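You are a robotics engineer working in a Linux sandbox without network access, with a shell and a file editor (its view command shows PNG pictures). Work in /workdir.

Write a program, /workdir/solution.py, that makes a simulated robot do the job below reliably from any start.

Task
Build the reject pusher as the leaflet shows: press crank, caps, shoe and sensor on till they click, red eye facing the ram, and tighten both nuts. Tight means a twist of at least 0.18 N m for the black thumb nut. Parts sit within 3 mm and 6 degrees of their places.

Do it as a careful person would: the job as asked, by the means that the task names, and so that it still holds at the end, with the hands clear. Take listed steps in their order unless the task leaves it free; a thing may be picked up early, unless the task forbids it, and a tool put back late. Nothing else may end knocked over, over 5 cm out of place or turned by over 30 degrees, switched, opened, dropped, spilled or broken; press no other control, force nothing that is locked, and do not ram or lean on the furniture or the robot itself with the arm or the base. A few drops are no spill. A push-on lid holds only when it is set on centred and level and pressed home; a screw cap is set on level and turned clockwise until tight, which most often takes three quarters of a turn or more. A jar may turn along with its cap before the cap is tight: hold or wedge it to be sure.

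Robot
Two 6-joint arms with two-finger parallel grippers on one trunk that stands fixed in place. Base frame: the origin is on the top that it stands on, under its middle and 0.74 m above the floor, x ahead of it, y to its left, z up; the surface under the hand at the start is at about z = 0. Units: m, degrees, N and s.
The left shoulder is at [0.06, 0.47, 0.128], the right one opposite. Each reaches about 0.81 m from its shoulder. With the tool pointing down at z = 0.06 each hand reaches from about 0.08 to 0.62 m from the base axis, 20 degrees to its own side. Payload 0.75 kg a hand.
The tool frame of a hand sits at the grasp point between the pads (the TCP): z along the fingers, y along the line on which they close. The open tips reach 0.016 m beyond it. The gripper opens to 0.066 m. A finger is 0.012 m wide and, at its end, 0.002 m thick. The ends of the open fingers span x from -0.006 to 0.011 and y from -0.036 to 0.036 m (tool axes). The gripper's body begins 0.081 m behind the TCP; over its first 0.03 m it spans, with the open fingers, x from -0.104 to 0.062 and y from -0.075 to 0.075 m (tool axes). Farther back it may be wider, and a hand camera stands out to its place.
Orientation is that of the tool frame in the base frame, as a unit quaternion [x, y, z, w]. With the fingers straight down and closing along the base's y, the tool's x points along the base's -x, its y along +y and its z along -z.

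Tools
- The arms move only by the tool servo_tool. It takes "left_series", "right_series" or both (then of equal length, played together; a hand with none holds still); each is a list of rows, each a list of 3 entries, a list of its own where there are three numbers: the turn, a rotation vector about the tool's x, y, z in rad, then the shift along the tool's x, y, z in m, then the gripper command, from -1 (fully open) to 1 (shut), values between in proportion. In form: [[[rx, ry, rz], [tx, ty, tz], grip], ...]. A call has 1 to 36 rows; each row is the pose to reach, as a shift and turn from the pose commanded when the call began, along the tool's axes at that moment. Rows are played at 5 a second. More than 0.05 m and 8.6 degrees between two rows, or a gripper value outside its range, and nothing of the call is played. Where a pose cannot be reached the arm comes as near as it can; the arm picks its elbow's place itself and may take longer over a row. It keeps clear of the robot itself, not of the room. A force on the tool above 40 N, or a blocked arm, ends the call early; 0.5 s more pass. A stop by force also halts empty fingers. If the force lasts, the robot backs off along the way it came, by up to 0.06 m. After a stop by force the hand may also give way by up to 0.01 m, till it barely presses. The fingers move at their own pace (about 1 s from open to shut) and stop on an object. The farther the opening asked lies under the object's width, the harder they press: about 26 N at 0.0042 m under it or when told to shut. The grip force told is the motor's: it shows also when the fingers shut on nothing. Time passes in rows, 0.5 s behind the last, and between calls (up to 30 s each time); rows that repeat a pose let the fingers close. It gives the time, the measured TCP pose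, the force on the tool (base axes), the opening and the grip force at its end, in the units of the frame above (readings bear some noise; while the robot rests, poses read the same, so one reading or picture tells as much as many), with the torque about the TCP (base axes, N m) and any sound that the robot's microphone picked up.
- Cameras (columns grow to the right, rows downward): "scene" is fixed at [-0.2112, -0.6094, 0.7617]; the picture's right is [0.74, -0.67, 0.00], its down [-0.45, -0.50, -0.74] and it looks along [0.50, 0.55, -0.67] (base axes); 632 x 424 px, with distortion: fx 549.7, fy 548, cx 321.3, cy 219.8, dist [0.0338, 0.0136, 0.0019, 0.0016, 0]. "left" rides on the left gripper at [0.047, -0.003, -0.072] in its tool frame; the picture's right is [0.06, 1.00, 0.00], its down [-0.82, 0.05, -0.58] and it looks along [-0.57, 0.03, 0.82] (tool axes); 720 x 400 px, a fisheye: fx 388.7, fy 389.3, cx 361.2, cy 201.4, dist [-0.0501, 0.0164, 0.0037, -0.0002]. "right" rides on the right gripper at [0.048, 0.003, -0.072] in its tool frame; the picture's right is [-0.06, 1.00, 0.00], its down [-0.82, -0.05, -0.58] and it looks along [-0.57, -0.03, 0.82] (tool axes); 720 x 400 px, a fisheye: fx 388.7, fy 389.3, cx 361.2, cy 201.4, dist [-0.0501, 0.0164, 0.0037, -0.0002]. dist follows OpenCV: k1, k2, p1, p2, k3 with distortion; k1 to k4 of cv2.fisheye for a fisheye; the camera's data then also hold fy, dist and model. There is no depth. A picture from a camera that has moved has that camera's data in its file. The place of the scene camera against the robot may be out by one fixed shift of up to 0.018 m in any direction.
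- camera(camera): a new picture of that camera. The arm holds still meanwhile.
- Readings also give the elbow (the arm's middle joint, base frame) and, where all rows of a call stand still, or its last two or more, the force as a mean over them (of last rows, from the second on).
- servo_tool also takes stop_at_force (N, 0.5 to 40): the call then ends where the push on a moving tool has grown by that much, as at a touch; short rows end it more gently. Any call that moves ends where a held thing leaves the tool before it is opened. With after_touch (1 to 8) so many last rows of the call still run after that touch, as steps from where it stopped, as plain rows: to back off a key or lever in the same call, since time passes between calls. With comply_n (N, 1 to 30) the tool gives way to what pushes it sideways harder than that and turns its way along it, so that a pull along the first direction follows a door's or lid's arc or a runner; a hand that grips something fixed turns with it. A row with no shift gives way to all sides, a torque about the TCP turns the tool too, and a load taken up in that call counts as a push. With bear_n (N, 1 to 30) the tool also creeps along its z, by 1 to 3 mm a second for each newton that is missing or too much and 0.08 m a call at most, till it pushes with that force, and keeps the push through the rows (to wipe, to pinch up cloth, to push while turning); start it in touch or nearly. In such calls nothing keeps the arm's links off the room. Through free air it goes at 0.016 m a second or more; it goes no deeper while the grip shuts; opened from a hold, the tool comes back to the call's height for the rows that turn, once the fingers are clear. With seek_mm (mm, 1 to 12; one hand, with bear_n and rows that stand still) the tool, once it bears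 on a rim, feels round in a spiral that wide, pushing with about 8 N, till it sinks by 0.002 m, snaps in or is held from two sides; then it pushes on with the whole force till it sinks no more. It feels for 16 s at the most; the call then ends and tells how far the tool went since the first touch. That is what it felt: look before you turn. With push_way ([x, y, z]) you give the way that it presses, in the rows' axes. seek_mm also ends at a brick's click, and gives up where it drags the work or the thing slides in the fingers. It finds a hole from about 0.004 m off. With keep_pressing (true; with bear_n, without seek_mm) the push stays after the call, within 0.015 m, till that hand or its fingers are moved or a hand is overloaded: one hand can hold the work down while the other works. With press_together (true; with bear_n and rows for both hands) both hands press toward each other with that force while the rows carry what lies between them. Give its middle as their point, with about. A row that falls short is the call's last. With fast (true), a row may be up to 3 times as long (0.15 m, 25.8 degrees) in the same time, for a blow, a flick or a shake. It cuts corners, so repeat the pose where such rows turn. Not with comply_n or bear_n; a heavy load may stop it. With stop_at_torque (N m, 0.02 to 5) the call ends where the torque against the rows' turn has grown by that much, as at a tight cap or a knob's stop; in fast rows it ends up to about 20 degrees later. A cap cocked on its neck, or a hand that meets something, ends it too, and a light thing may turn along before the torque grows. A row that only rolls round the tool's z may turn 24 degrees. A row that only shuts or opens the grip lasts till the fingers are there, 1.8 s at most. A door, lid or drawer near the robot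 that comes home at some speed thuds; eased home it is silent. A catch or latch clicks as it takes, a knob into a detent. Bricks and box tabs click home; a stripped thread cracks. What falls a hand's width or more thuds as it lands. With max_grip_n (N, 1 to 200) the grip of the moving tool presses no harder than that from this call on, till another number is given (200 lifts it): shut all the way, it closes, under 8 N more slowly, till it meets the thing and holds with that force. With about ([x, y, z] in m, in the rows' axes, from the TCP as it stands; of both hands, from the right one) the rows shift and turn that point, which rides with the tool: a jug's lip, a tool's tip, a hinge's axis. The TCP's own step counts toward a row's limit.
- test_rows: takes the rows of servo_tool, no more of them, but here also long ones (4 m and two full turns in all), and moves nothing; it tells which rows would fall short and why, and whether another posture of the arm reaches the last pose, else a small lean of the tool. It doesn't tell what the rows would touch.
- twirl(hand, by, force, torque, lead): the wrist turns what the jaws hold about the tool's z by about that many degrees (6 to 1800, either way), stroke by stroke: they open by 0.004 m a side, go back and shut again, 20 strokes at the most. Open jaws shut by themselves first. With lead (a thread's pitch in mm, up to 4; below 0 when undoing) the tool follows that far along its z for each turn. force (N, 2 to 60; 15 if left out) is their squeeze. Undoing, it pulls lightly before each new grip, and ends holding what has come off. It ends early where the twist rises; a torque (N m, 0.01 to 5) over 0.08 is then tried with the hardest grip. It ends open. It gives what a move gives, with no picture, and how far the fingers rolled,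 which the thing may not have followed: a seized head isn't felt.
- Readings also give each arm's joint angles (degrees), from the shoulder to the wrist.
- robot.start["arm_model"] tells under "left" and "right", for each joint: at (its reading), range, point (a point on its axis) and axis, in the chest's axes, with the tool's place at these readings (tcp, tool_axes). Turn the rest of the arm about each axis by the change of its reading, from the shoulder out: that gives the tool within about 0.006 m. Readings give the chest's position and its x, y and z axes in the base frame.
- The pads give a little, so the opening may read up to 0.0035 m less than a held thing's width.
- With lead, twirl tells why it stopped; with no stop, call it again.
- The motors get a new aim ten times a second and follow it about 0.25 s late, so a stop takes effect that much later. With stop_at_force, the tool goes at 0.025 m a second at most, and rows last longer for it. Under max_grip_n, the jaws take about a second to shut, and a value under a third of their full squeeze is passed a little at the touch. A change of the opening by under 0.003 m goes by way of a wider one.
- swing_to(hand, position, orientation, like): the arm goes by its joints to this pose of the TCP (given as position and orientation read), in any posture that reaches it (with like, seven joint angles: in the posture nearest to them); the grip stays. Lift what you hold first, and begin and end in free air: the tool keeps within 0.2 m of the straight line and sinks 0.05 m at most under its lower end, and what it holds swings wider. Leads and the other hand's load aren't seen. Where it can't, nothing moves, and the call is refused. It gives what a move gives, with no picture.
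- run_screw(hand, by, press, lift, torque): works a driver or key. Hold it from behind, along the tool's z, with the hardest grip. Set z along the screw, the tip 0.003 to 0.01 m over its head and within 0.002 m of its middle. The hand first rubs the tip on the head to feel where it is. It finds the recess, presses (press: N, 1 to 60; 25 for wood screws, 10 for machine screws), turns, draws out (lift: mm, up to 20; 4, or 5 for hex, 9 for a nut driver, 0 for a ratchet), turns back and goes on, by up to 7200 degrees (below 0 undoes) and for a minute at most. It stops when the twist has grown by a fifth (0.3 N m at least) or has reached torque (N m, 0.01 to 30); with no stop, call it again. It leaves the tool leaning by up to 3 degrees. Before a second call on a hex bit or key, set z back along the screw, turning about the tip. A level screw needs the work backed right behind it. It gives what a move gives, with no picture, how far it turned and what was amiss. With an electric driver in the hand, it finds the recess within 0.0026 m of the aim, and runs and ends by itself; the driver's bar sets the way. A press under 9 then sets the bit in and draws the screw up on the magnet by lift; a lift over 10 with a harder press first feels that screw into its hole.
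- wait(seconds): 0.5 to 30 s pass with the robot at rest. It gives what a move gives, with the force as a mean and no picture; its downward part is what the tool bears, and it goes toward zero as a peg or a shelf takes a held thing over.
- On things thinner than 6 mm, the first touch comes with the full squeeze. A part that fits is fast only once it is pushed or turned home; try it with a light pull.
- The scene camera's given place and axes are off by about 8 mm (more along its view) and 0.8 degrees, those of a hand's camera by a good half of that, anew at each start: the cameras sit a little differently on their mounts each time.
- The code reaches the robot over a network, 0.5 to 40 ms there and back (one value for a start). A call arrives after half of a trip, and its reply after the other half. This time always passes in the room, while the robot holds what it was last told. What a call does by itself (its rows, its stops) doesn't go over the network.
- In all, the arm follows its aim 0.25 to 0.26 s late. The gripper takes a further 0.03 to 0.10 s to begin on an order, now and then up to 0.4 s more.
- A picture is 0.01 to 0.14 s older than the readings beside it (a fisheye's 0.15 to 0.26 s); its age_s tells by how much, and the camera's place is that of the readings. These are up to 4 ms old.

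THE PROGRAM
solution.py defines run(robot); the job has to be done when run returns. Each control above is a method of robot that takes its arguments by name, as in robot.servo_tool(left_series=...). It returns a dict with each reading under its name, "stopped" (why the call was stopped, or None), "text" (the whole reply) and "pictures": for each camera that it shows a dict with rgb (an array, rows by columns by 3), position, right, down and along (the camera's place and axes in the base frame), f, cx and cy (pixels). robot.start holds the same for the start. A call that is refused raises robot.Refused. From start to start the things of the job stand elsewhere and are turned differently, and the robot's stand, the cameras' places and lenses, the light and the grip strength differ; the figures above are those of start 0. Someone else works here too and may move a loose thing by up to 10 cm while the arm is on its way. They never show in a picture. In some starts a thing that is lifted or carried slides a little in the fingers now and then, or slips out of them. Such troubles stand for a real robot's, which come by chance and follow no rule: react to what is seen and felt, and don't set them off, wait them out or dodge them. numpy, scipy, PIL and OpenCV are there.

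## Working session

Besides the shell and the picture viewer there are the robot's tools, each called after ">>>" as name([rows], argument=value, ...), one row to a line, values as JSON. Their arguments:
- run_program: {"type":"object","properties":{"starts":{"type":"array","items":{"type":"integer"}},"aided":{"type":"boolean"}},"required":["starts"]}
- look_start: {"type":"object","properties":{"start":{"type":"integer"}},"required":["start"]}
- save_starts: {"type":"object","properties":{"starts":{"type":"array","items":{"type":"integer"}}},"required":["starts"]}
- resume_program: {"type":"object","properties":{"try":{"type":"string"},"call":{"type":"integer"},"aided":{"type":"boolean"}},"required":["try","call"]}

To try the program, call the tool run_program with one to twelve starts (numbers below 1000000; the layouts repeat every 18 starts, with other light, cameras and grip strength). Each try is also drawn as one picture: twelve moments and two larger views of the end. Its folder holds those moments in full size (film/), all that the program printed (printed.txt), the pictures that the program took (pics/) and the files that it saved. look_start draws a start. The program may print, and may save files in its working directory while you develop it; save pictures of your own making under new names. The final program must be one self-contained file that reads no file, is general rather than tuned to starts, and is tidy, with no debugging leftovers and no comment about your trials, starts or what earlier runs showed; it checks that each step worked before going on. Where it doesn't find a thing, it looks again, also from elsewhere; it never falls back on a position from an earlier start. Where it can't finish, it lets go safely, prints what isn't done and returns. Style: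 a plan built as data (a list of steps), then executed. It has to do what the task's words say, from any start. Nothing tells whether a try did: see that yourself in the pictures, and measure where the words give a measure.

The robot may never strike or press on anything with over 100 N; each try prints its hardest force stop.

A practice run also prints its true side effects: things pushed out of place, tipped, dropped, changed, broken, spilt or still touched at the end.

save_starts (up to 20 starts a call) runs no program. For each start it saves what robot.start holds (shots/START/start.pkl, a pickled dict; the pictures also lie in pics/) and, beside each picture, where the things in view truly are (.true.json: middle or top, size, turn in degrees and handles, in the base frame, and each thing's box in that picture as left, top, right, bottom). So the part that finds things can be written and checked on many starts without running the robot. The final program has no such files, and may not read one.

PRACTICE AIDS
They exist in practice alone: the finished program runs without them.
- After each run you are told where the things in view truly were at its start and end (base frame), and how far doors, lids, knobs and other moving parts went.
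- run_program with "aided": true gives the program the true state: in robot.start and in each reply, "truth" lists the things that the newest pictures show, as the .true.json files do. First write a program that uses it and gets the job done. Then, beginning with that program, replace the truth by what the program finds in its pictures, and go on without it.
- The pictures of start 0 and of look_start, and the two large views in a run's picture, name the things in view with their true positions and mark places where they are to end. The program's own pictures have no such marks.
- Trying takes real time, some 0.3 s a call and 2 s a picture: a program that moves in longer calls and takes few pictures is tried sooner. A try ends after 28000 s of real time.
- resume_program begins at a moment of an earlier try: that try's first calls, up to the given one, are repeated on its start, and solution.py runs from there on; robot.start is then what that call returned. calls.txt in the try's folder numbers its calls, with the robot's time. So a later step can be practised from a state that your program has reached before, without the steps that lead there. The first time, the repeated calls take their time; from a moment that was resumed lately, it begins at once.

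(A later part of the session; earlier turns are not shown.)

```bash
cd /workdir && ls && wc -l src/*.py && cat mk.sh && cat src/*.py > solution.py && python3 tidy.py
```

```text
__pycache__
base_poses.pkl
cmpfit.py
cmpid.py
comp.py
dbg.py
dev.py
dev0.py
devlib.py
dims.py
drift.py
ed.py
exp1.py
exp2.py
exp3.py
exp4.py
exp5.py
exp6.py
exp7.py
held.py
idt.py
kin0.py
lg.sh
lib0.py
m_base.py
m_fing.py
m_kin.py
m_parts.py
m_parts2.py
mk.sh
mks.sh
mm.py
mo.py
mont.py
moved.py
mover.py
mv.py
nearfoot.txt
nuts.py
pics
rank.py
rec.py
rel.py
runs
sab.py
seat.py
shots
show_truth.py
sim.py
sim2.py
slid2.py
slidet.py
solution.py
src
src_v020
src_v025
src_v028
src_v031
st.py
start0
stock.py
sum.sh
surv.py
t.py
t2.py
tidy.py
tr.py
truthlib.py
v
why.py
   95 src/10_head.py
  134 src/20_shapes.py
   93 src/30_models.py
  102 src/35_parts.py
  268 src/40_view.py
  174 src/45_find.py
  279 src/50_arm.py
  229 src/60_plan.py
  201 src/70_bench.py
  243 src/80_work.py
  113 src/90_plan.py
 1931 total
#!/bin/bash
# mk.sh [state.pkl] : dev build
cd /workdir; cat src/*.py devlib.py > solution.py
[ -n "$1" ] && python -c "print('RESUME=%r'%open('$1','rb').read().hex())" >> solution.py
[ -n "$EXTRA" ] && echo "$EXTRA" >> solution.py
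python -m py_compile solution.py && date
lines 1932 long [] trailing []
unused top [] dupes []
undefined []
suspicious [(1903, "print(f'{name}: {setback}')"), (1922, "print(f'standing clear: {setback}')"), (1931, "print('Not done:', ', '.join(name for _, name in steps))")]
```

```bash
cd /workdir && cat src/10_head.py src/20_shapes.py src/30_models.py src/35_parts.py
```

```text
"""Builds the reject pusher as its leaflet shows.

The hand cameras find the base and the parts by fitting edge models of them. Each part is
picked up (stood up or passed to the other hand first where need be), lined up with its seat
by sight, pressed or screwed home, and checked. PLAN, near the end, lists the steps.
Lengths are in metres and angles in radians, except in the drawings of the parts (mm).
"""
import re
from collections import Counter
from dataclasses import dataclass, field, replace
from functools import cache, cached_property, lru_cache
from itertools import combinations, pairwise, product

import cv2
import numpy as np
from numpy.linalg import norm
from scipy.linalg import block_diag
from scipy.optimize import least_squares
from scipy.spatial.transform import Rotation

MM = 0.001
DEG = np.pi / 180
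X, Y, Z = np.eye(3)


class Setback(Exception):
    """A step went wrong, and may be tried again."""


class Lost(Setback):
    """Something is not where it was last seen, so the table has to be looked over anew."""


# ---------------------------------------------------------------- poses (4 x 4 matrices)

def pose(axes=np.eye(3), origin=(0, 0, 0)):
    result = np.eye(4)
    result[:3, :3], result[:3, 3] = axes, origin
    return result


def shift(vector):
    return pose(origin=vector)


def turn(vector):
    return pose(cv2.Rodrigues(np.asarray(vector, float))[0])


def inverse(p):
    return pose(p[:3, :3].T, -p[:3, :3].T @ p[:3, 3])


def carry(p, points):
    return np.asarray(points) @ p[:3, :3].T + p[:3, 3]


def twist(six):
    """The pose of a rotation vector followed by a position."""
    return shift(six[3:]) @ turn(six[:3])


def untwist(p):
    return np.r_[Rotation.from_matrix(p[:3, :3]).as_rotvec(), p[:3, 3]]


def unit(v):
    return v / (norm(v, axis=-1, keepdims=True) + 1e-12)


def turned(p, vector, about=None):
    """p turned about one of the outer frame's directions, through its origin or a given point."""
    about = p[:3, 3] if about is None else about
    return shift(about) @ turn(vector) @ shift(-about) @ p


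def swing(a, b):
    """The shortest rotation vector that takes direction a to direction b."""
    axis = np.cross(a, b)
    return unit(axis) * np.arctan2(norm(axis), np.dot(a, b))


def between(a, b):
    """The angle between two directions."""
    return norm(swing(a, b)) if np.dot(unit(a), unit(b)) > -0.999 else np.pi


def heading(v):
    return np.arctan2(v[1], v[0])


def ramp(value, zero, one):
    return np.clip((value - zero) / (one - zero), 0, 1)


# ---------------------------------------------------------------- edge models

def circle(x, y, radius, corners=32):
    angles = np.arange(corners) * 2 * np.pi / corners
    return np.c_[x + radius * np.cos(angles), y + radius * np.sin(angles)]


def oblong(x0, x1, y0, y1):
    (x0, x1), (y0, y1) = sorted([x0, x1]), sorted([y0, y1])
    return np.array([[x0, y0], [x1, y0], [x1, y1], [x0, y1]], float)


def ring(outline, height):
    return np.c_[outline, np.full(len(outline), height)]


@dataclass
class Prism:
    """An anticlockwise outline raised from one height to another (mm)."""
    outline: np.ndarray
    low: float
    high: float
    paint: str
    holes: tuple = ()
    top: np.ndarray = None  # the upper outline, where it tapers
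    pieces: tuple = ()      # its convex pieces, where the outline is not convex
    bevel: float = 0.0      # the radius to which its square edges are rounded
    foot: bool = True       # whether its lower rim shows as an edge
    crown: bool = True      # whether its upper rim does

    def moved(self, at):
        """The same prism at an upright pose."""
        def move(outline):
            return outline @ at[:2, :2].T + at[:2, 3] / MM

        return replace(self, outline=move(self.outline), low=self.low + at[2, 3] / MM, high=self.high + at[2, 3] / MM,
                       holes=tuple(map(move, self.holes)), pieces=tuple(map(move, self.pieces)),
                       top=None if self.top is None else move(self.top))

    def walls(self, outline, stride=1):
        """The lower and the upper corners, and the normal of the wall that follows each."""
        lower = ring(outline, self.low)[::stride]
        upper = ring(outline if self.top is None else self.top, self.high)[::stride]
        return lower, upper, unit(np.cross(np.roll(lower, -1, 0) - lower, upper - lower))

    def edges(self, spacing):
        """Rows of point, direction, the normals of both faces, and whether the edge is rounded."""
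        rows = []

        def add(a, b, first, second, rounded=False):
            count = max(1, int(norm(b - a) / spacing + 0.43))
            for share in (np.arange(count) + 0.5) / count:
                rows.append(np.r_[(a + share * (b - a)) * MM, unit(b - a), first, second, rounded])

        lower, upper, normals = self.walls(self.outline)
        for k in range(len(lower)):
            add(lower[k], upper[k], normals[k - 1], normals[k], len(lower) > 8)
            if self.crown:
                add(upper[k - 1], upper[k], normals[k - 1], Z)
            if self.foot:
                add(lower[k - 1], lower[k], normals[k - 1], -Z)
        for hole in self.holes:
            lower, upper = ring(hole, self.low), ring(hole, self.high)
            for k in range(len(hole)):
                if self.crown:
                    add(upper[k - 1], upper[k], Z, Z)
                if self.foot:
                    add(lower[k], lower[k - 1], -Z, -Z)
        return np.array(rows)

    def hulls(self):
        """Each convex piece as planes (normal, distance)."""
        for piece in self.pieces or [self.outline]:
            lower, _, normals = self.walls(piece, max(1, len(piece) // 16))
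            walls = np.c_[normals, np.sum(lower * normals, 1) * MM]
            yield np.vstack([walls, [0, 0, 1, self.high * MM], [0, 0, -1, -self.low * MM]])


@dataclass
class Mark:
    """A round patch that tells how a part lies by being unlike the face near it, or like it (mm)."""
    centre: tuple
    normal: np.ndarray
    radii: tuple               # of a circle on the patch and of one on the face
    beside: tuple = (0, 0, 0)  # how far from the patch the second circle is centred
    alike: bool = False


class Shape:
    """A rigid thing made of prisms. Its rests are the directions in it that may point up."""

    def __init__(self, *prisms, spacing=2.0, marks=(), rests=(Z,)):
        self.prisms, self.marks, self.rests = prisms, marks, rests
        self.paint = prisms[0].paint
        rows = [prism.edges(spacing) for prism in prisms]
        self.paints = np.concatenate([[p.paint] * len(r) for p, r in zip(prisms, rows)])
        self.owners = np.concatenate([[k] * len(r) for k, r in enumerate(rows)])
        rows = np.vstack(rows)
        self.points, self.ways, self.first, self.second = np.split(rows[:, :12], 4, 1)
        self.rounded = rows[:, 12] > 0
        self.rims = np.all(self.first == self.second, 1)
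        square = np.abs(np.sum(self.first * self.second, 1)) < 0.1
        self.bevels = np.array([prism.bevel * MM for prism in prisms])[self.owners] * square
        hulls = [hull for prism in prisms for hull in prism.hulls()]
        self.planes = np.vstack(hulls)
        self.starts = np.cumsum([0] + [len(hull) for hull in hulls[:-1]])
        self.least, self.most = self.points.min(0), self.points.max(0)
        self.middle = (self.least + self.most) / 2
        self.radius = norm(self.points - self.middle, axis=1).max()

    def stood(self, at, foot):
        """The pose shifted till the shape's middle is over a point, and its foot at that point's height."""
        return shift(foot - np.r_[carry(at, self.middle)[:2], carry(at, self.points)[:, 2].min()]) @ at

    def laid(self, up, yaw, foot):
        """Its pose on a point with that direction up."""
        return self.stood(turn(Z * yaw) @ turn(swing(up + 1e-9 * X, Z)), foot)

    def hides(self, eye, points):
        """Which points lie behind the shape as seen from the eye (all in its own frame)."""
        rays = points - eye
        room = self.planes[:, 3] - 0.1 * MM - self.planes[:, :3] @ eye
        rate = rays @ self.planes[:, :3].T + 1e-12
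        at = room / rate
        enter = np.maximum.reduceat(np.where(rate < 0, at, 0), self.starts, 1)
        leave = np.minimum.reduceat(np.where(rate > 0, at, np.inf), self.starts, 1)
        return np.any((enter < leave) & (enter < 1), 1)

    def gap(self, points):
        """About how far the points lie outside the shape (in its own frame)."""
        outside = points @ self.planes[:, :3].T - self.planes[:, 3]
        return np.maximum.reduceat(outside, self.starts, 1).min(1)


# ---------------------------------------------------------------- drawings (mm)

def dee(x, radius, flat):
    return np.maximum(circle(x, 0, radius, 16), [-np.inf, -flat])


def pin(x, y, low, high):
    """A bright pin, whose lower half mirrors what it stands on."""
    outline = circle(x, y, 3.8, 24)
    return (Prism(outline, low, low + 7, 'mirror', foot=False, crown=False),
            Prism(outline, low + 7, high, 'grey', foot=False, bevel=0.7))


def cheek(x0, x1, y0, y1, high):
    """A white block beside the ram, with a lead-in on its inner side."""
    outline = oblong(x0, x1, y0, y1)
    return (Prism(outline, 14, high - 2.5, 'white', crown=False),
            Prism(outline, high - 2.5, high, 'white', top=oblong(x0, x1, y0 + np.sign(y0) * 1.8, y1), foot=False))


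BASE = Shape(
    Prism(oblong(-140, 140, -60, 60), 3.5, 14, 'plate', bevel=1),
    Prism(oblong(-27.6, 100.25, -12.35, 12.35), 14, 27.9, 'white'),
    Prism(oblong(-105.95, -60.15, -16, 16), 14, 35.2, 'steel', bevel=1.5),
    Prism(dee(-75, 3.85, 2.7), 35.2, 47.2, 'steel', foot=False),
    Prism(oblong(-33.2, -6.55, 30.9, 51.4), 14, 26.25, 'black', holes=(oblong(-30.2, -9.55, 33.9, 48.4),)),
    *[prism for side in (-1, 1) for prism in (
        *cheek(-7.85, 8.25, 12.7 * side, 20.1 * side, 39.1),
        *cheek(47.3, 77.45, 12.7 * side, 45.15 * side, 48.6),
        Prism(circle(62.45, 31.05 * side, 2.9, 16), 48.6, 66.7, 'steel', foot=False))],
    spacing=2.5)
ANY_TILT = [X * np.sin(tilt) + Z * np.cos(tilt) for tilt in np.linspace(0, np.pi, 7)]
SENSOR = Shape(Prism(oblong(-10, 10, -7, 7), 0, 31.9, 'blue', bevel=1),
               spacing=1, rests=(Z, X, -X, Y, -Y, -Z),
               marks=(Mark((5, 0, 32.6), Z, (0.7, 3.6)), Mark((0, -7.5, 22), -Y, (2, 7))))
CRANK = Shape(Prism(circle(0, 0, 30, 128), 0, 12, 'pink', holes=(dee(0, 4.1, 2.6),)),
              *pin(0, 18, 12, 28),
              spacing=1.5, rests=(Z, -Y, unit(0.3 * Y - Z)), marks=(Mark((0, 18, 23), Z, (2, 9)),))
RAM = Shape(Prism(oblong(-67, 67, -12.05, 12.05), 0, 19.8, 'green', bevel=1.1),
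            *pin(-55, 0, 20, 36),
            Prism(oblong(49.1, 59.1, -5, 5), 19.8, 35.9, 'green', bevel=1, foot=False),
            spacing=1.2, rests=(Z, Y, -Y),
            marks=(Mark((-55, 0, 35), Z, (2, 8), (25, 0, -15)), Mark((54, 0, 35), Z, (2, 8), (-25, 0, -15), True)))
BRIDGE = Shape(Prism(oblong(-15.05, 15.05, -45, 45), 0, 10, 'white', bevel=0.5,
                     holes=(circle(0, -31, 3.5), circle(0, 31, 3.5))),
               spacing=1.2, rests=(Z, X), marks=(Mark((0, -31, 10), Z, (1.5, 7)), Mark((0, 31, 10), Z, (1.5, 7))))
NUT = Shape(Prism(circle(0, 0, 13, 12), 5.1, 15.2, 'black', holes=(circle(0, 0, 3.1, 12),)),
            Prism(circle(0, 0, 7.3, 12), 0, 5.1, 'steel', holes=(circle(0, 0, 3.1, 12),), crown=False),
            spacing=1, rests=ANY_TILT, marks=(Mark((0, 0, 0), -Z, (5.2, 10)),))
LINK = Shape(Prism(oblong(-50, 50, -9, 9), 0, 8, 'purple', bevel=0.5,
                   holes=(circle(-40, 0, 4.5), circle(40, 0, 4.5))),
             spacing=1.2, rests=(Z, Y))
CAP = Shape(Prism(circle(0, 0, 9, 48), 0, 12.2, 'yellow', holes=(circle(0, 0, 4.1, 24),), crown=False),
            Prism(circle(0, 0, 9, 48), 11.9, 12.9, 'yellow', bevel=0.9, foot=False),
            spacing=1, rests=ANY_TILT, marks=(Mark((0, 0, 0), -Z, (2, 6.5)),))
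SHOE_OUTLINE = np.array([(-19, -26), (19, -26), (19, -21), (4.15, 0), (19, 21), (19, 26), (-19, 26)])
SHOE = Shape(Prism(SHOE_OUTLINE, 0, 20, 'pink', holes=(oblong(-12.25, -1.75, -5.25, 5.25),),
                   pieces=(SHOE_OUTLINE[:4], SHOE_OUTLINE[3:], oblong(-19, 4.15, -26, 26))),
             spacing=1.2, rests=(Z, X, -X, Y))
BOARD = Shape(Prism(oblong(-105, 105, -85, 85), 0, 8, 'wood', foot=False), spacing=5)
MOTOR = Shape(Prism(oblong(-138, -105, -12.5, 12.5), 14, 38, 'steel'), spacing=4)
MAST = Shape(Prism(circle(0, 0, 52, 16), 0, 45, 'steel'), Prism(circle(0, 0, 42, 16), 45, 110, 'black'),
             Prism(circle(0, 0, 25, 16), 110, 400, 'blue'), spacing=15)
ARM_FOOT = Shape(Prism(circle(0, 0, 78, 16), 0, 160, 'black'), spacing=10)


def leaflet(width):
    sides = -width / 2, width / 2
    return Shape(Prism(oblong(-3, 193, *sides), 0, 270, 'white', top=oblong(122, 145, *sides)), spacing=10)


@cache
def fingers(gap):
    """The tapering ends of both fingers in the tool frame, at an opening in mm."""
    return Shape(*[Prism(oblong(-18.2, 17.7, side * (gap / 2 + 4.65), side * (gap / 2 + 23)), -30.8, 15.8, 'black',
                         top=oblong(-1.3, 8.7, side * gap / 2, side * (gap / 2 + 1.6)), foot=False)
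                   for side in (-1, 1)], spacing=1.5)


@cache
def knuckles(gap):
    return Shape(*[Prism(oblong(-wide, wide, side * (gap / 2 + 4.65), side * (gap / 2 + 24)), low, high, 'black',
                         top=oblong(-slim, slim, side * (gap / 2 + 4.65), side * (gap / 2 + 24)))
                   for side in (-1, 1) for wide, slim, low, high in ((27, 20, -40, -30.8), (27, 27, -81, -40))],
                 spacing=6)


PALM = Shape(Prism(oblong(-27, 27, -75, 75), -111, -81, 'black'),
             Prism(oblong(27, 62, -12, 12), -90, -72, 'black', top=oblong(27, 52, -12, 12)),
             Prism(oblong(-108, -27, -28, 28), -140, -83, 'black', top=oblong(-100, -27, -28, 28)),
             Prism(circle(0, 0, 62, 8), -250, -125, 'black'), spacing=12)


# ---------------------------------------------------------------- the parts and their seats

PAD = np.array([3.5, 0, 12]) * MM  # the point of the tool that takes hold, near the fingertips
ALL_ROUND = range(0, 360, 15)
LEANS = [0] + [side * lean for lean in (15, 30, 37, 45, 53, 60, 75, 90) for side in (-1, 1)]


@dataclass
class Pinch:
    """A place to take a part: a point (mm), the headings of the hand (degrees) and the width (mm)."""
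    point: tuple
    headings: tuple
    width: float
    spare: bool = False     # good only for moving the part to a better spot
    top: tuple = (0, 0, 1)  # the side that the hand comes from


@dataclass(eq=False)
class Grip:
    at: np.ndarray  # the tool in the part's frame
    width: float
    spare: bool
    cost: float


@dataclass(eq=False)
class Part:
    name: str
    shape: Shape
    seat: np.ndarray              # its pose on the base when mounted
    entry: float                  # how far above the seat it first meets its pins or walls
    pinches: tuple
    twins: tuple = (0,)           # the turns (degrees) that leave it the same
    holes: tuple = ((0, 0, 0),)   # its points that have to be lined up (mm)
    turns: bool = False           # whether it is held on its axis, to be turned
    topple: float = 20 * DEG      # the tilt from which it safely settles when let go

    @cached_property
    def stands(self):
        """The sides that may be up when it is set down, the most upright first."""
        return sorted((up for up in self.shape.rests if not 0.01 < abs(up[2]) < 0.95), key=lambda up: -up[2])

    @cached_property
    def grips(self):
        grips = []
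        for rank, pinch in enumerate(self.pinches):
            at = shift(np.array(pinch.point) * MM) @ turn(swing(Z + 1e-9 * X, pinch.top))
            for way, lean, short in product(pinch.headings, LEANS, (0, 2.5)):
                pad = PAD * [bool(lean) or not self.turns, 1, 1] + Z * short * MM
                grips.append(Grip(at @ turn(Z * way * DEG) @ turn(Y * lean * DEG) @ DOWN @ shift(-pad),
                                  pinch.width * MM, pinch.spare or abs(lean) > (0 if self.turns else 30),
                                  0.3 * short + 0.25 * rank))
        return grips


def on_base(x, y, z, yaw=0.0):
    return shift(np.array([x, y, z]) * MM) @ turn(Z * yaw * DEG)


ALONG, ACROSS = (0, 180), (90, 270)
PARTS = {part.name: part for part in (
    Part('sensor', SENSOR, on_base(-19.9, 41.15, 18), 8.2 * MM,
         (Pinch((0, 0, 22), ALONG, 14.5), Pinch((0, 0, 22), ACROSS, 20),
          Pinch((0, 0, 12), ALONG, 14.5, True, -Z), Pinch((0, 0, 12), ACROSS, 20, True, -Z),
          Pinch((0, 1, 16), ALONG, 32, True, Y), Pinch((0, -1, 16), ALONG, 32, True, -Y)),
         holes=((-10, 0, 0), (10, 0, 0)), topple=8 * DEG),
    Part('crank', CRANK, on_base(-75, 0, 36), 11.2 * MM,
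         (Pinch((0, 0, 6.5), ALL_ROUND, 60), Pinch((0, 18, 19), ALL_ROUND[::2], 8, spare=True),
          Pinch((0, 0, 5.5), ALL_ROUND[::2], 60, True, -Z))),
    Part('ram', RAM, on_base(57.95, 0, 28), 20.5 * MM,
         (Pinch((-30, 0, 10), ALONG, 24), Pinch((0, 0, 10), ALONG, 24, spare=True),
          Pinch((35, 0, 10), ALONG, 24, spare=True), Pinch((54.1, 0, 29), ACROSS, 10, spare=True),
          Pinch((-55, 0, 29), ACROSS, 8, spare=True)), holes=((-55, 0, 0), (10, 0, 0))),
    Part('bridge', BRIDGE, on_base(62.45, 0, 48.5), 18.1 * MM,
         (*[Pinch((0, y, 6.5), ACROSS, 30, spare=y != 0) for y in (0, -25, 25, -39, 39)],
          Pinch((8, 0, 5), ACROSS, 10, True, X), Pinch((-8, 0, 5), ACROSS, 10, True, -X)),
         ALONG, ((0, -31, 0), (0, 31, 0)), topple=55 * DEG),
    *[Part(name, NUT, on_base(62.45, y, 58.4), 8.2 * MM,
           (Pinch((0, 0, 9), ALL_ROUND, 25.5), Pinch((0, 0, 7.5), ALL_ROUND[::2], 25.5, True, -Z)), ALL_ROUND[::2],
           turns=True, topple=15 * DEG)
      for name, y in (('first nut', 31.05), ('second nut', -31.05))],
    Part('link', LINK, on_base(-36.03, 9, 48, -13), 16 * MM,
         (*[Pinch((x, 0, 5), ALONG, 18, spare=x != 0) for x in (0, -42, 42)],
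          Pinch((0, 5, 4), ALONG, 8, True, Y), Pinch((0, -5, 4), ALONG, 8, True, -Y)),
         ALONG, ((-40, 0, 0), (40, 0, 0)), topple=55 * DEG),
    *[Part(name, CAP, on_base(x, y, 56.5), 7.5 * MM,
           (Pinch((0, 0, 8), ALL_ROUND, 18), Pinch((0, 0, 5), ALL_ROUND[::2], 18, True, -Z)), ALL_ROUND)
      for name, x, y in (('crank cap', -75, 18), ('ram cap', 2.95, 0))],
    Part('shoe', SHOE, on_base(119.05, 0, 48), 16 * MM,
         (Pinch((-7, 0, 11), ALONG, 52), Pinch((-5.5, 0, 11), ACROSS, 27, spare=True),
          *[Pinch((x, 0, 11), ALONG, 52, spare=True) for x in (-14, 14)],
          *[Pinch((0, y, 11), ACROSS, 38, spare=True) for y in (-23, 23)]), holes=((-7, 0, 0),)))}
RAM_PIN = replace(PARTS['ram'], pinches=PARTS['ram'].pinches[-1:])


@cache
def built(names):
    """The base with these parts on it, as one shape."""
    return Shape(*BASE.prisms, *[prism.moved(PARTS[name].seat) for name in names for prism in PARTS[name].shape.prisms],
                 spacing=2.5)
```

```bash
cd /workdir && cat src/40_view.py src/45_find.py
```

```text
# ---------------------------------------------------------------- pictures

HUES = {'pink': 350, 'green': 88, 'blue': 217, 'purple': 266, 'wood': 38}


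def likeness(rgb, paint):
    """How much the colours look like a paint; a step of 1 is a plain border."""
    red, green, blue = rgb[..., 0], rgb[..., 1], rgb[..., 2]
    top = np.maximum(np.maximum(red, green), blue) + 12
    if paint in HUES:
        a, b = (red - (green + blue) / 2) / top, (green - blue) * 0.866 / top
        c, s = float(np.cos(HUES[paint] * DEG)), float(np.sin(HUES[paint] * DEG))
        return np.clip((a * c + b * s - 1.3 * np.abs(b * c - a * s)) * 3, 0, 2)
    if paint == 'yellow':
        return np.clip((np.minimum(red, green) - blue - 0.7 * np.abs(0.9 * red - green)) / top * 4 - 0.8,
                       -0.8, 2)
    if paint == 'grey':
        return 3 * (np.minimum(np.minimum(red, green), blue) + 12) / top
    light = np.log(red + green + blue + 30) * 3
    return light if paint == 'white' else -light


class View:
    """A picture with its lens, the camera's pose, and the pixels that the fingers block."""

    def __init__(self, picture, place, gains=1.0):
        self.rgb = cv2.GaussianBlur(picture['rgb'], (0, 0), 0.8)
        self.gains = np.float32(gains)
        self.size = np.array(self.rgb.shape[1::-1])
        self.focal = np.array([picture['f'], picture['fy']])
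        self.centre = np.array([picture['cx'], picture['cy']])
        self.lens = picture['dist']
        self.place = place
        self.blocked = np.zeros(self.rgb.shape[:2], bool)

    def bend(self, angle):
        k, square = self.lens, angle * angle
        return angle * (1 + square * (k[0] + square * (k[1] + square * (k[2] + square * k[3]))))

    def pixels(self, points):
        """Where points of the camera's frame show."""
        off = np.hypot(points[..., 0], points[..., 1]) + 1e-12
        scale = self.bend(np.minimum(np.arctan2(off, points[..., 2]), 1.6)) / off
        return points[..., :2] * scale[..., None] * self.focal + self.centre

    def rays(self, pixels):
        """The directions of pixels in the camera's frame."""
        flat = (np.asarray(pixels, float) - self.centre) / self.focal
        bent = norm(flat, axis=-1, keepdims=True) + 1e-12
        angles = np.linspace(0, 1.6, 400)
        angle = np.interp(bent, self.bend(angles), angles)
        return np.concatenate([flat / bent * np.sin(angle), np.cos(angle)], -1)

    def project(self, points):
        return self.pixels(carry(inverse(self.place), points))

    def block(self, solids):
        """Leaves out the pixels that these solids cover."""
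        coarse = np.dstack(np.meshgrid(*[np.arange(1.5, size, 4) for size in self.size]))
        ends = carry(self.place, self.rays(coarse.reshape(-1, 2)))
        covered = np.zeros(len(ends), bool)
        for shape, at in solids:
            covered |= shape.hides(carry(inverse(at), self.place[:3, 3]), carry(inverse(at), ends))
        covered = cv2.resize(covered.reshape(coarse.shape[:2]).astype(np.float32), self.size)
        self.blocked |= cv2.dilate(covered, np.ones((7, 7))) > 0.4

    def shows(self, pixels, margin=3):
        inside = np.all((pixels >= margin) & (pixels < self.size - 1 - margin), -1)
        at = np.clip(np.rint(pixels).astype(int), 0, self.size - 1)
        return inside & ~self.blocked[at[..., 1], at[..., 0]]

    def colours(self, pixels):
        return sample(self.rgb, pixels) * self.gains


@lru_cache(maxsize=8)
def slopes(view, paint):
    """The way in which the likeness to a paint rises at each pixel; plain borders all count alike."""
    like = cv2.GaussianBlur(likeness(view.rgb * view.gains, paint), (0, 0), 1.0)
    slope = np.dstack(np.gradient(like)[::-1])
    slope *= ~view.blocked[..., None] / (norm(slope, axis=2, keepdims=True) + 0.12)
    return np.pad(cv2.GaussianBlur(slope, (0, 0), 1.2)[1:-1, 1:-1], ((1, 1), (1, 1), (0, 0)))


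def sample(image, pixels):
    if not len(pixels):
        return np.zeros(pixels.shape[:2] + image.shape[2:], np.float32)
    return cv2.remap(image, pixels.astype(np.float32), None, cv2.INTER_LINEAR,
                     borderMode=cv2.BORDER_REPLICATE)


# ---------------------------------------------------------------- fitting models to pictures

class Trace:
    """The edge points of a shape at a pose that one view should show."""

    def __init__(self, shape, at, view, others=()):
        self.view, self.lens_from_world = view, inverse(view.place)
        seen_as = self.lens_from_world @ at
        eye = inverse(seen_as)[:3, 3]
        toward = unit(eye - shape.points)
        first, second = np.sum(toward * shape.first, 1), np.sum(toward * shape.second, 1)
        outline = (first > 0) != (second > 0)
        crease = ~shape.rounded & (np.minimum(first, second) > 0.12)
        end_on = np.abs(np.sum(toward * shape.ways, 1)) > 0.97
        chosen = np.flatnonzero((outline | crease) & ~end_on & (shape.paints != 'mirror'))
        chosen = chosen[~shape.hides(eye, shape.points[chosen])]
        self.whole = len(chosen)
        chosen = chosen[view.shows(view.pixels(carry(seen_as, shape.points[chosen])))]
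        for other, other_at in others:
            into = inverse(other_at) @ at
            chosen = chosen[~other.hides(carry(into, eye), carry(into, shape.points[chosen]))]
        self.paints, self.outline, self.rims = shape.paints[chosen], outline[chosen], shape.rims[chosen]
        self.glancing = (~shape.rounded & (np.maximum(first, second) < 0.33))[chosen]  # such faces lose their colour
        corner = shape.first[chosen] + shape.second[chosen]
        grazed = unit(np.cross(toward[chosen], shape.ways[chosen]))
        grazed = np.where(self.outline[:, None], grazed * np.sign(np.sum(grazed * corner, 1))[:, None], unit(corner))
        self.points = shape.points[chosen] + shape.bevels[chosen, None] * (grazed - corner)
        self.pixels = view.pixels(carry(seen_as, self.points))

        def image_of(ways):
            return view.pixels(carry(seen_as, self.points + 0.1 * MM * ways[chosen])) - self.pixels

        self.along = unit(image_of(shape.ways))
        self.out = self.along[:, ::-1] * [1, -1]
        inward = self.outline & (np.sum(self.out * image_of(shape.first + shape.second), 1) < 0)
        self.out[inward] *= -1

    def search(self, reach):
        """Finds up to four borders across each point: their offsets and their strengths."""
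        steps = np.arange(-reach - 3, reach + 4)
        line = self.pixels[:, None] + steps[:, None] * self.out[:, None]
        colours = sum(self.view.colours(line + side * self.along[:, None]) for side in (-1.5, 0, 1.5)) / 3
        slope = norm(colours[:, 2:] - colours[:, :-2], axis=2)
        before, here, after = slope[:, 1:-3], slope[:, 2:-2], slope[:, 3:-1]
        strength = here ** 2 / (here ** 2 + (7 + 0.04 * colours[:, 3:-3].mean(2)) ** 2)
        for paint in set(self.paints) - {'steel'}:
            rows = self.paints == paint
            like = likeness(colours[rows], paint)
            inner, outer = (like[:, :-6] + like[:, 1:-5]) / 2, (like[:, 6:] + like[:, 5:-1]) / 2
            if paint in HUES or paint == 'yellow':
                border = np.maximum(ramp(inner - outer, 0.05, 0.4) * ramp(inner, 0.1, 0.4),
                                    0.5 * self.glancing[rows, None])
                fold = ramp(np.minimum(inner, outer), 0.15, 0.5)
            else:
                border = np.maximum(ramp(inner - outer, 0, 0.3), 0.25)
                fold = ramp(np.abs(inner - outer), 4, 1.5)
            darker = ramp((colours[rows, 1:-5] - colours[rows, 5:-1]).sum(2), 0, 20)
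            strength[rows] *= np.where(self.rims[rows, None], darker,
                                       np.where(self.outline[rows, None], border, 0.7 * fold))
        strength *= (here >= before) & (here > after)
        exact = steps[3:-3] + np.clip((before - after) / np.minimum(2 * (before + after - 2 * here), -1e-6), -.5, .5)
        best = np.argsort(-strength, 1)[:, :4]
        self.offsets = np.take_along_axis(exact, best, 1)
        self.strengths = np.take_along_axis(strength, best, 1)
        return self

    def compare(self, at, swell, width):
        """For another pose, with the outline swollen by so many pixels: each point's miss, weight and Jacobian."""
        seen_as = self.lens_from_world @ at
        probes = carry(seen_as, self.points[:, None] + np.vstack([np.zeros(3), np.eye(3) * 1e-5]))
        across = np.sum((self.view.pixels(probes) - self.pixels[:, None]) * self.out[:, None], 2)
        pull = (across[:, 1:] - across[:, :1]) / 1e-5
        misses = self.offsets - across[:, :1] - swell * self.outline[:, None]
        weights = self.strengths / (1 + (misses / width) ** 2) ** 2
        rows, best = np.arange(len(pull)), weights.argmax(1)
        return misses[rows, best], weights[rows, best], np.c_[np.cross(self.points, pull), pull]


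@dataclass
class Fit:
    at: np.ndarray
    score: float = 0.0      # how well the edges in view were met, 0 to 1
    share: float = 0.0      # the share of the edges that was in view
    count: int = 0
    firmness: np.ndarray = field(default_factory=lambda: np.zeros((6, 6)))

    def __lt__(self, other):
        return self.score < other.score


def leeway(angle, length, at=pose()):
    """The firmness of a belief in a pose that may be out by these degrees and mm.

    Each is one value, or three along the outer frame's axes.
    """
    axes = block_diag(at[:3, :3], at[:3, :3])
    return axes.T / np.r_[np.ones(3) * angle * DEG, np.ones(3) * length * MM] ** 2 @ axes


def fit(shape, start, views, firmness, reach=8, others=(), belief=None):
    """The pose near start at which the shape's edges meet those of the views best.

    All views but the last may be shifted a little, as the arm's readings are not exact,
    and an outline that blur has swollen all round is not taken for a nearer one.
    """
    at, belief = start, start if belief is None else belief
    nudges, swell = np.zeros((len(views), 3)), 0.0
    holds = np.repeat([1 / (0.4 * MM) ** 2] * (len(views) - 1) + [1 / (0.001 * MM) ** 2], 3)
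    for span in [reach] + [r for r in (12, 6) if r < reach * 0.8] + [3]:
        traces = [Trace(shape, at @ shift(nudge), view, others).search(span) for view, nudge in zip(views, nudges)]
        count = sum(len(trace.points) for trace in traces)
        if count < 8:
            return Fit(start)
        for width in np.geomspace(span * 0.7, max(1.2, span * 0.2), 4):
            miss, weight, rate = zip(*[t.compare(at @ shift(n), swell, width) for t, n in zip(traces, nudges)])
            miss, weight = np.concatenate(miss), np.concatenate(weight)
            rate = np.c_[np.vstack(rate), block_diag(*[rows[:, 3:] for rows in rate]),
                         np.concatenate([trace.outline for trace in traces])]
            pulled = rate.T * weight / max(1, width * 0.6) ** 2
            step = np.linalg.solve(
                pulled @ rate + block_diag(firmness, np.diag(holds), 2),
                pulled @ miss + np.r_[firmness @ untwist(inverse(at) @ belief), -holds * nudges.ravel(), -2 * swell])
            at, nudges, swell = at @ twist(step[:6]), nudges + step[6:-1].reshape(-1, 3), swell + step[-1]
    worth = np.concatenate([np.where(trace.outline | trace.rims, 1, 0.4) for trace in traces])
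    return Fit(at, float(np.minimum(weight, worth).sum() / worth.sum()),
               count / sum(trace.whole for trace in traces), count, (pulled @ rate)[:6, :6])


def slide(shape, guess, view, span, others=()):
    """Slides the outline of a guessed pose over the picture. Gives how well it sits at best, and where."""
    trace = Trace(shape, guess, view, others)
    usable = np.flatnonzero(trace.outline & (trace.paints != 'steel'))
    usable = usable[::len(usable) // 120 + 1]
    if len(usable) < 6:
        return 0.0, guess
    steps = np.arange(-span, span + 1, 2 if span < 20 else 3)
    moves = np.dstack(np.meshgrid(steps, steps)).reshape(-1, 2)
    total = np.zeros(len(moves))
    for paint in set(trace.paints[usable]):
        rows = usable[trace.paints[usable] == paint]
        met = sample(slopes(view, paint), trace.pixels[rows] + moves[:, None])
        total += np.sum(np.maximum(-np.einsum('mpk,pk->mp', met, trace.out[rows]), 0) ** 2, 1)
    middle, eye = trace.pixels[usable].mean(0), view.place[:3, 3]
    rays = view.rays([middle, middle + moves[total.argmax()]]) @ view.place[:3, :3].T
    distance = np.median(norm(carry(guess, trace.points) - eye, axis=1))
    return (total.max() / (len(usable) + 20),
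            shift((rays[1] - rays[0]) * distance / 2) @ turned(guess, swing(*rays) / 2, eye))


def hunt(shape, guesses, view, span, firmness, others=(), belief=None):
    """The best fit that begins within span pixels of one of the guessed poses."""
    found = sorted((slide(shape, guess, view, span, others) for guess in guesses), key=lambda item: -item[0])
    return max(fit(shape, at, [view], firmness, 8, others, belief) for _, at in found[:3])


def refit(shape, at, view, firmness, span, others=(), if_moved=None, guesses=()):
    """Mends a trusted pose, unless the picture shows plainly that the thing has moved."""
    near = fit(shape, at, [view], firmness, 8, others)
    moved = hunt(shape, [at, *guesses], view, span, firmness if if_moved is None else if_moved, others, at)
    return moved if moved.score > near.score + 0.05 + 4 / (moved.count + 1) else near


def marked(shape, at, views):
    """How surely the shape's marks show where this pose puts them, 0 to 1; a half if none is in view."""
    total, weight = 0.15, 0.3
    for view, mark in product(views, shape.marks):
        face = shift(mark.centre) @ turn(swing(Z, mark.normal))
        facing = unit(view.place[:3, 3] - carry(at, face[:3, 3] * MM)) @ at[:3, :3] @ mark.normal
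        circles = carry(face, [ring(circle(0, 0, radius, 12), 0) for radius in mark.radii]) + [[0 * Z], [mark.beside]]
        pixels = view.project(carry(at, circles * MM))
        if facing > 0.3 and view.shows(pixels).all():
            inner, outer = np.log(np.median(view.colours(pixels), 1) + 10)
            unlike = ramp(norm(inner - outer), 0.2, 0.5)
            total, weight = total + facing * (1 - unlike if mark.alike else unlike), weight + facing
    return total / weight


# ---------------------------------------------------------------- finding things on the table

TABLE = np.array([[-0.07, -0.56], [0.62, 0.58]])
PROPPED = [unit(Z + 0.2 * side) for side in (X, Y, -X, -Y)]  # what points up in a part that lies half on a board


def sightings(shape, views, count, slop=3 * MM, area=TABLE, floor=4 * MM):
    """The upright poses at which the views together show the shape's upper outline best."""
    prism = shape.prisms[0]
    cell = max(2.5 * MM, slop / 3)
    grid = np.dstack(np.meshgrid(*[np.arange(*span, cell) for span in area.T], indexing='ij'))
    grid = np.dstack([grid, np.full(grid.shape[:2], floor + min(prism.high - 2, 18) * MM)]).astype(np.float32)
    ways = circle(0, 0, 1, 12).astype(np.float32)
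    met, seen = np.zeros((*grid.shape[:2], len(ways)), np.float32), np.full(grid.shape[:2], 0.5, np.float32)
    spread = cv2.getStructuringElement(cv2.MORPH_ELLIPSE, (2 * round(slop / cell) + 1,) * 2)
    for view in views:
        pixels = view.project(grid)
        shown = view.shows(pixels) * ramp(norm(grid - view.place[:3, 3], axis=2), 0.7, 0.45).astype(np.float32)
        slope = np.dstack(np.gradient(likeness(view.colours(pixels), prism.paint)))
        slope /= norm(slope, axis=2, keepdims=True) + 0.1
        met += cv2.dilate(np.maximum(-slope @ ways.T - 0.15, 0) * shown[..., None], spread)
        seen += shown
    met = cv2.GaussianBlur(met / seen[..., None], (0, 0), slop / cell / 2)
    met = np.tanh((met - 0.5 * met.mean(2, keepdims=True)) / 0.2)
    rim = np.flatnonzero((shape.owners == 0) & (np.abs(shape.ways[:, 2]) < 0.5) & ~shape.rims)
    rim = rim[::len(rim) // 48 + 1]
    pad = int(shape.radius / cell) + 2
    rows, columns = seen.shape
    met = np.pad(met.transpose(2, 0, 1), ((0, 0), (pad, pad), (pad, pad)))
    best, yaws, found = np.full(seen.shape, -np.inf), np.zeros(seen.shape), []
    for yaw in np.linspace(0, 2 * np.pi, int(np.clip(shape.radius / MM * 1.2, 16, 90)), endpoint=False):
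        cells = np.rint(carry(turn(Z * yaw), shape.points[rim])[:, :2] / cell).astype(int) + pad
        facings = (carry(turn(Z * yaw), shape.first[rim])[:, :2] @ ways.T).argmax(1)
        score = sum(met[way, row:row + rows, column:column + columns] for (row, column), way in zip(cells, facings))
        best, yaws = np.maximum(best, score), np.where(score > best, yaw, yaws)
    for _ in range(count):
        peak = np.unravel_index(best.argmax(), best.shape)
        found.append(shift([*grid[peak][:2], floor]) @ turn(Z * yaws[peak]))
        best[norm(grid - grid[peak], axis=2) < shape.radius + 4 * MM] = -np.inf
    return found


def on_table(at):
    return shift(at[:3, 3] * [1, 1, 0]) @ turn(Z * heading(at[:3, 0]))


def share_shown(shape, at, view):
    return view.shows(view.project(carry(at, shape.points[::10]))).mean()


def best_views(shape, at, views):
    """The three views that show the most of a large thing from the nearest."""
    return sorted(views, key=lambda view: norm(view.place[:3, 3] - at[:3, 3]) - share_shown(shape, at, view))[:3]


def sight_base(shape, at, view):
    """The base in a view whose own place may be out by some centimetres."""
    guesses = [shift(Z * height * MM) @ turned(at, Z * angle * DEG)
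               for angle, height in product(range(-10, 11, 5), (-12, 0, 12))]
    return hunt(shape, guesses, view, 60, leeway(5, 20))


def find_base(shape, views):
    best = Fit(None, 0.35)
    for spot, angle in product(sightings(BASE, views, 3, 15 * MM), (0, np.pi)):
        at = turned(spot, Z * angle)
        for view in best_views(BASE, at, views):
            found = sight_base(shape, at, view)
            if found.share > 0.5 and found.score > best.score:
                best = found
    if best.at is None:
        raise Lost('the base was not found')
    return on_table(best.at)


def find_boards(views):
    """The poses of the two boards, which lie flat on the table."""
    found, flat = [], leeway([0.02, 0.02, 8], [8, 8, 0.5])
    for spot in sightings(BOARD, views, 3, floor=0):
        guesses = [spot @ twist([0, 0, 2 * yaw * DEG, 4 * x * MM, 4 * y * MM, 0])
                   for yaw, x, y in product((-1, 0, 1), repeat=3)]
        near = best_views(BOARD, spot, views)
        found.append(max(fit(BOARD, at, near, flat, 6) for at in guesses))
    return [board.at for board in sorted(found)[-2:] if board.score > 0.15]


def crossings(first, second, pixels, other_pixels):
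    """Where the rays of matched pixels of two views meet, for those that do."""
    a, b = first.rays(pixels) @ first.place[:3, :3].T, second.rays(other_pixels) @ second.place[:3, :3].T
    apart, across = second.place[:3, 3] - first.place[:3, 3], np.cross(a, b)
    depth = np.sum(np.cross(apart, b) * across, 1) / (np.sum(across ** 2, 1) + 1e-12)
    meet = (np.abs(unit(across) @ apart) < 2 * MM) & (norm(across, axis=1) > 0.12)
    return (first.place[:3, 3] + a * depth[:, None])[meet]


def find_leaflet(views):
    """The leaning leaflet as a solid, from points of its print that several views share."""
    sift, features, points = cv2.SIFT_create(contrastThreshold=0.015, sigma=1.2), [], [np.zeros((0, 3))]
    for view in views:
        if view.place[0, 2] > 0:
            keys, looks = sift.detectAndCompute(view.rgb, (~view.blocked).astype(np.uint8))
            if len(keys) > 10:
                features.append((view, np.array([key.pt for key in keys]), looks))
    for (first, pixels, looks), (second, other_pixels, other_looks) in combinations(features, 2):
        pairs = np.array([(a.queryIdx, a.trainIdx) for a, b in cv2.BFMatcher().knnMatch(looks, other_looks, k=2)
                          if a.distance < 0.75 * b.distance], int).reshape(-1, 2)
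        points.append(crossings(first, second, pixels[pairs[:, 0]], other_pixels[pairs[:, 1]]))
    points = np.vstack(points)
    points = points[(points[:, 2] > 0.02) & (points[:, 0] > 0.3) & (norm(points, axis=1) < 0.8)]
    high = points[:, 2] > 0.07
    if high.sum() < 20:
        raise Lost('the leaflet was not found')
    faces = []
    for yaw in np.arange(-45, 46) * DEG:
        ahead, aside, height = carry(turn(-Z * yaw), points).T
        foot = ahead - height * np.tan(27 * DEG)
        middle = np.median(foot[high])
        faces.append((aside[np.abs(foot - middle) < 4 * MM], middle, yaw))
    aside, ahead, yaw = max(faces, key=lambda face: len(face[0]))
    right, left = np.sort(aside)[[1, -2]]
    unseen = max(0.4 - (left - right), 0)
    return leaflet(436 + unseen / MM), turn(Z * yaw) @ shift([ahead, (left + right) / 2, 0])


def triangulate(shape, guess, views, span, others):
    """Shifts a guessed pose to where its outline sits best in all views. Gives how well, and the pose."""
    middle = carry(guess, shape.middle)
    scores, poses = zip(*[slide(shape, guess, view, span, others) for view in views])
    moves = np.array([carry(at, shape.middle) - middle for at in poses])
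    rays = unit(middle + moves - [view.place[:3, 3] for view in views])
    across = np.eye(3) - rays[:, :, None] * rays[:, None]
    move = np.linalg.solve(np.einsum('v,vij->ij', scores, across) + 0.002 * np.eye(3),
                           np.einsum('v,vij,vj->i', scores, across, moves))
    misses = norm(np.einsum('vij,vj->vi', across, moves - move), axis=1)
    return np.mean(scores / (1 + (misses / (6 * MM)) ** 2)), shift(move) @ guess


def level(at, about):
    """The pose with its most upright axis set truly upright."""
    axis = at[:3, np.abs(at[2, :3]).argmax()]
    return turned(at, swing(axis * np.sign(axis[2]), Z), about)


def identify(shape, foot, views, span, others=(), yaw=0.0, rests=None):
    """How the shape lies near a point, as the three nearest views of that point show it."""
    views = [view for view in views if view.shows(view.project(foot + ring(circle(0, 0, 0.004, 4), 0.006))).all()]
    views = sorted(views, key=lambda view: -norm(view.place[:3, 3] - foot))[-3:]
    others = [(other, at) for other, at in others if other.gap(carry(inverse(at), [foot])) < shape.radius + 0.07]
    if not views:
        return Fit(shift(foot))

    def rated(result):
        upright = ramp(result.at[2, 2], 0.8, 0.95)
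        sunk = ramp(carry(result.at, shape.points)[:, 2].min(), -6 * MM, -14 * MM)
        core = carry(result.at, 0.6 * shape.points[::20] + 0.4 * shape.middle)
        inside = ramp(sum(np.mean(other.gap(carry(inverse(at), core)) < 0) for other, at in others), 0.05, 0.4)
        result.score *= ((0.7 + 0.6 * marked(shape, result.at, views)) * (0.9 + 0.1 * upright)
                         * (1 - 0.5 * max(sunk, inside)))
        return result

    def fitted(at):
        return fit(shape, at, views, leeway(8, 8), 8, others)

    found = []
    for up in rests or [*shape.rests, *PROPPED]:
        tries = [triangulate(shape, shape.laid(up, yaw + angle, foot), views, span, others)
                 for angle in np.arange(0, 360, 15 if shape.radius < 0.045 else 10) * DEG]
        found += sorted(rated(Fit(at, score)) for score, at in tries)[-3:]
    best = max(rated(fitted(guess.at)) for guess in found)
    if not rests and len(shape.prisms[0].outline) > 12:  # a round body says little about its turn
        best = rated(max(fitted(best.at @ turn(Z * angle * DEG)) for angle in ALL_ROUND))
    flat = level(best.at, carry(best.at, shape.middle))
    flat = rated(fit(shape, flat, views, leeway([0.02, 0.02, 8], 8, flat), 6, others))
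    return flat if flat.score > best.score - 0.02 else best
```

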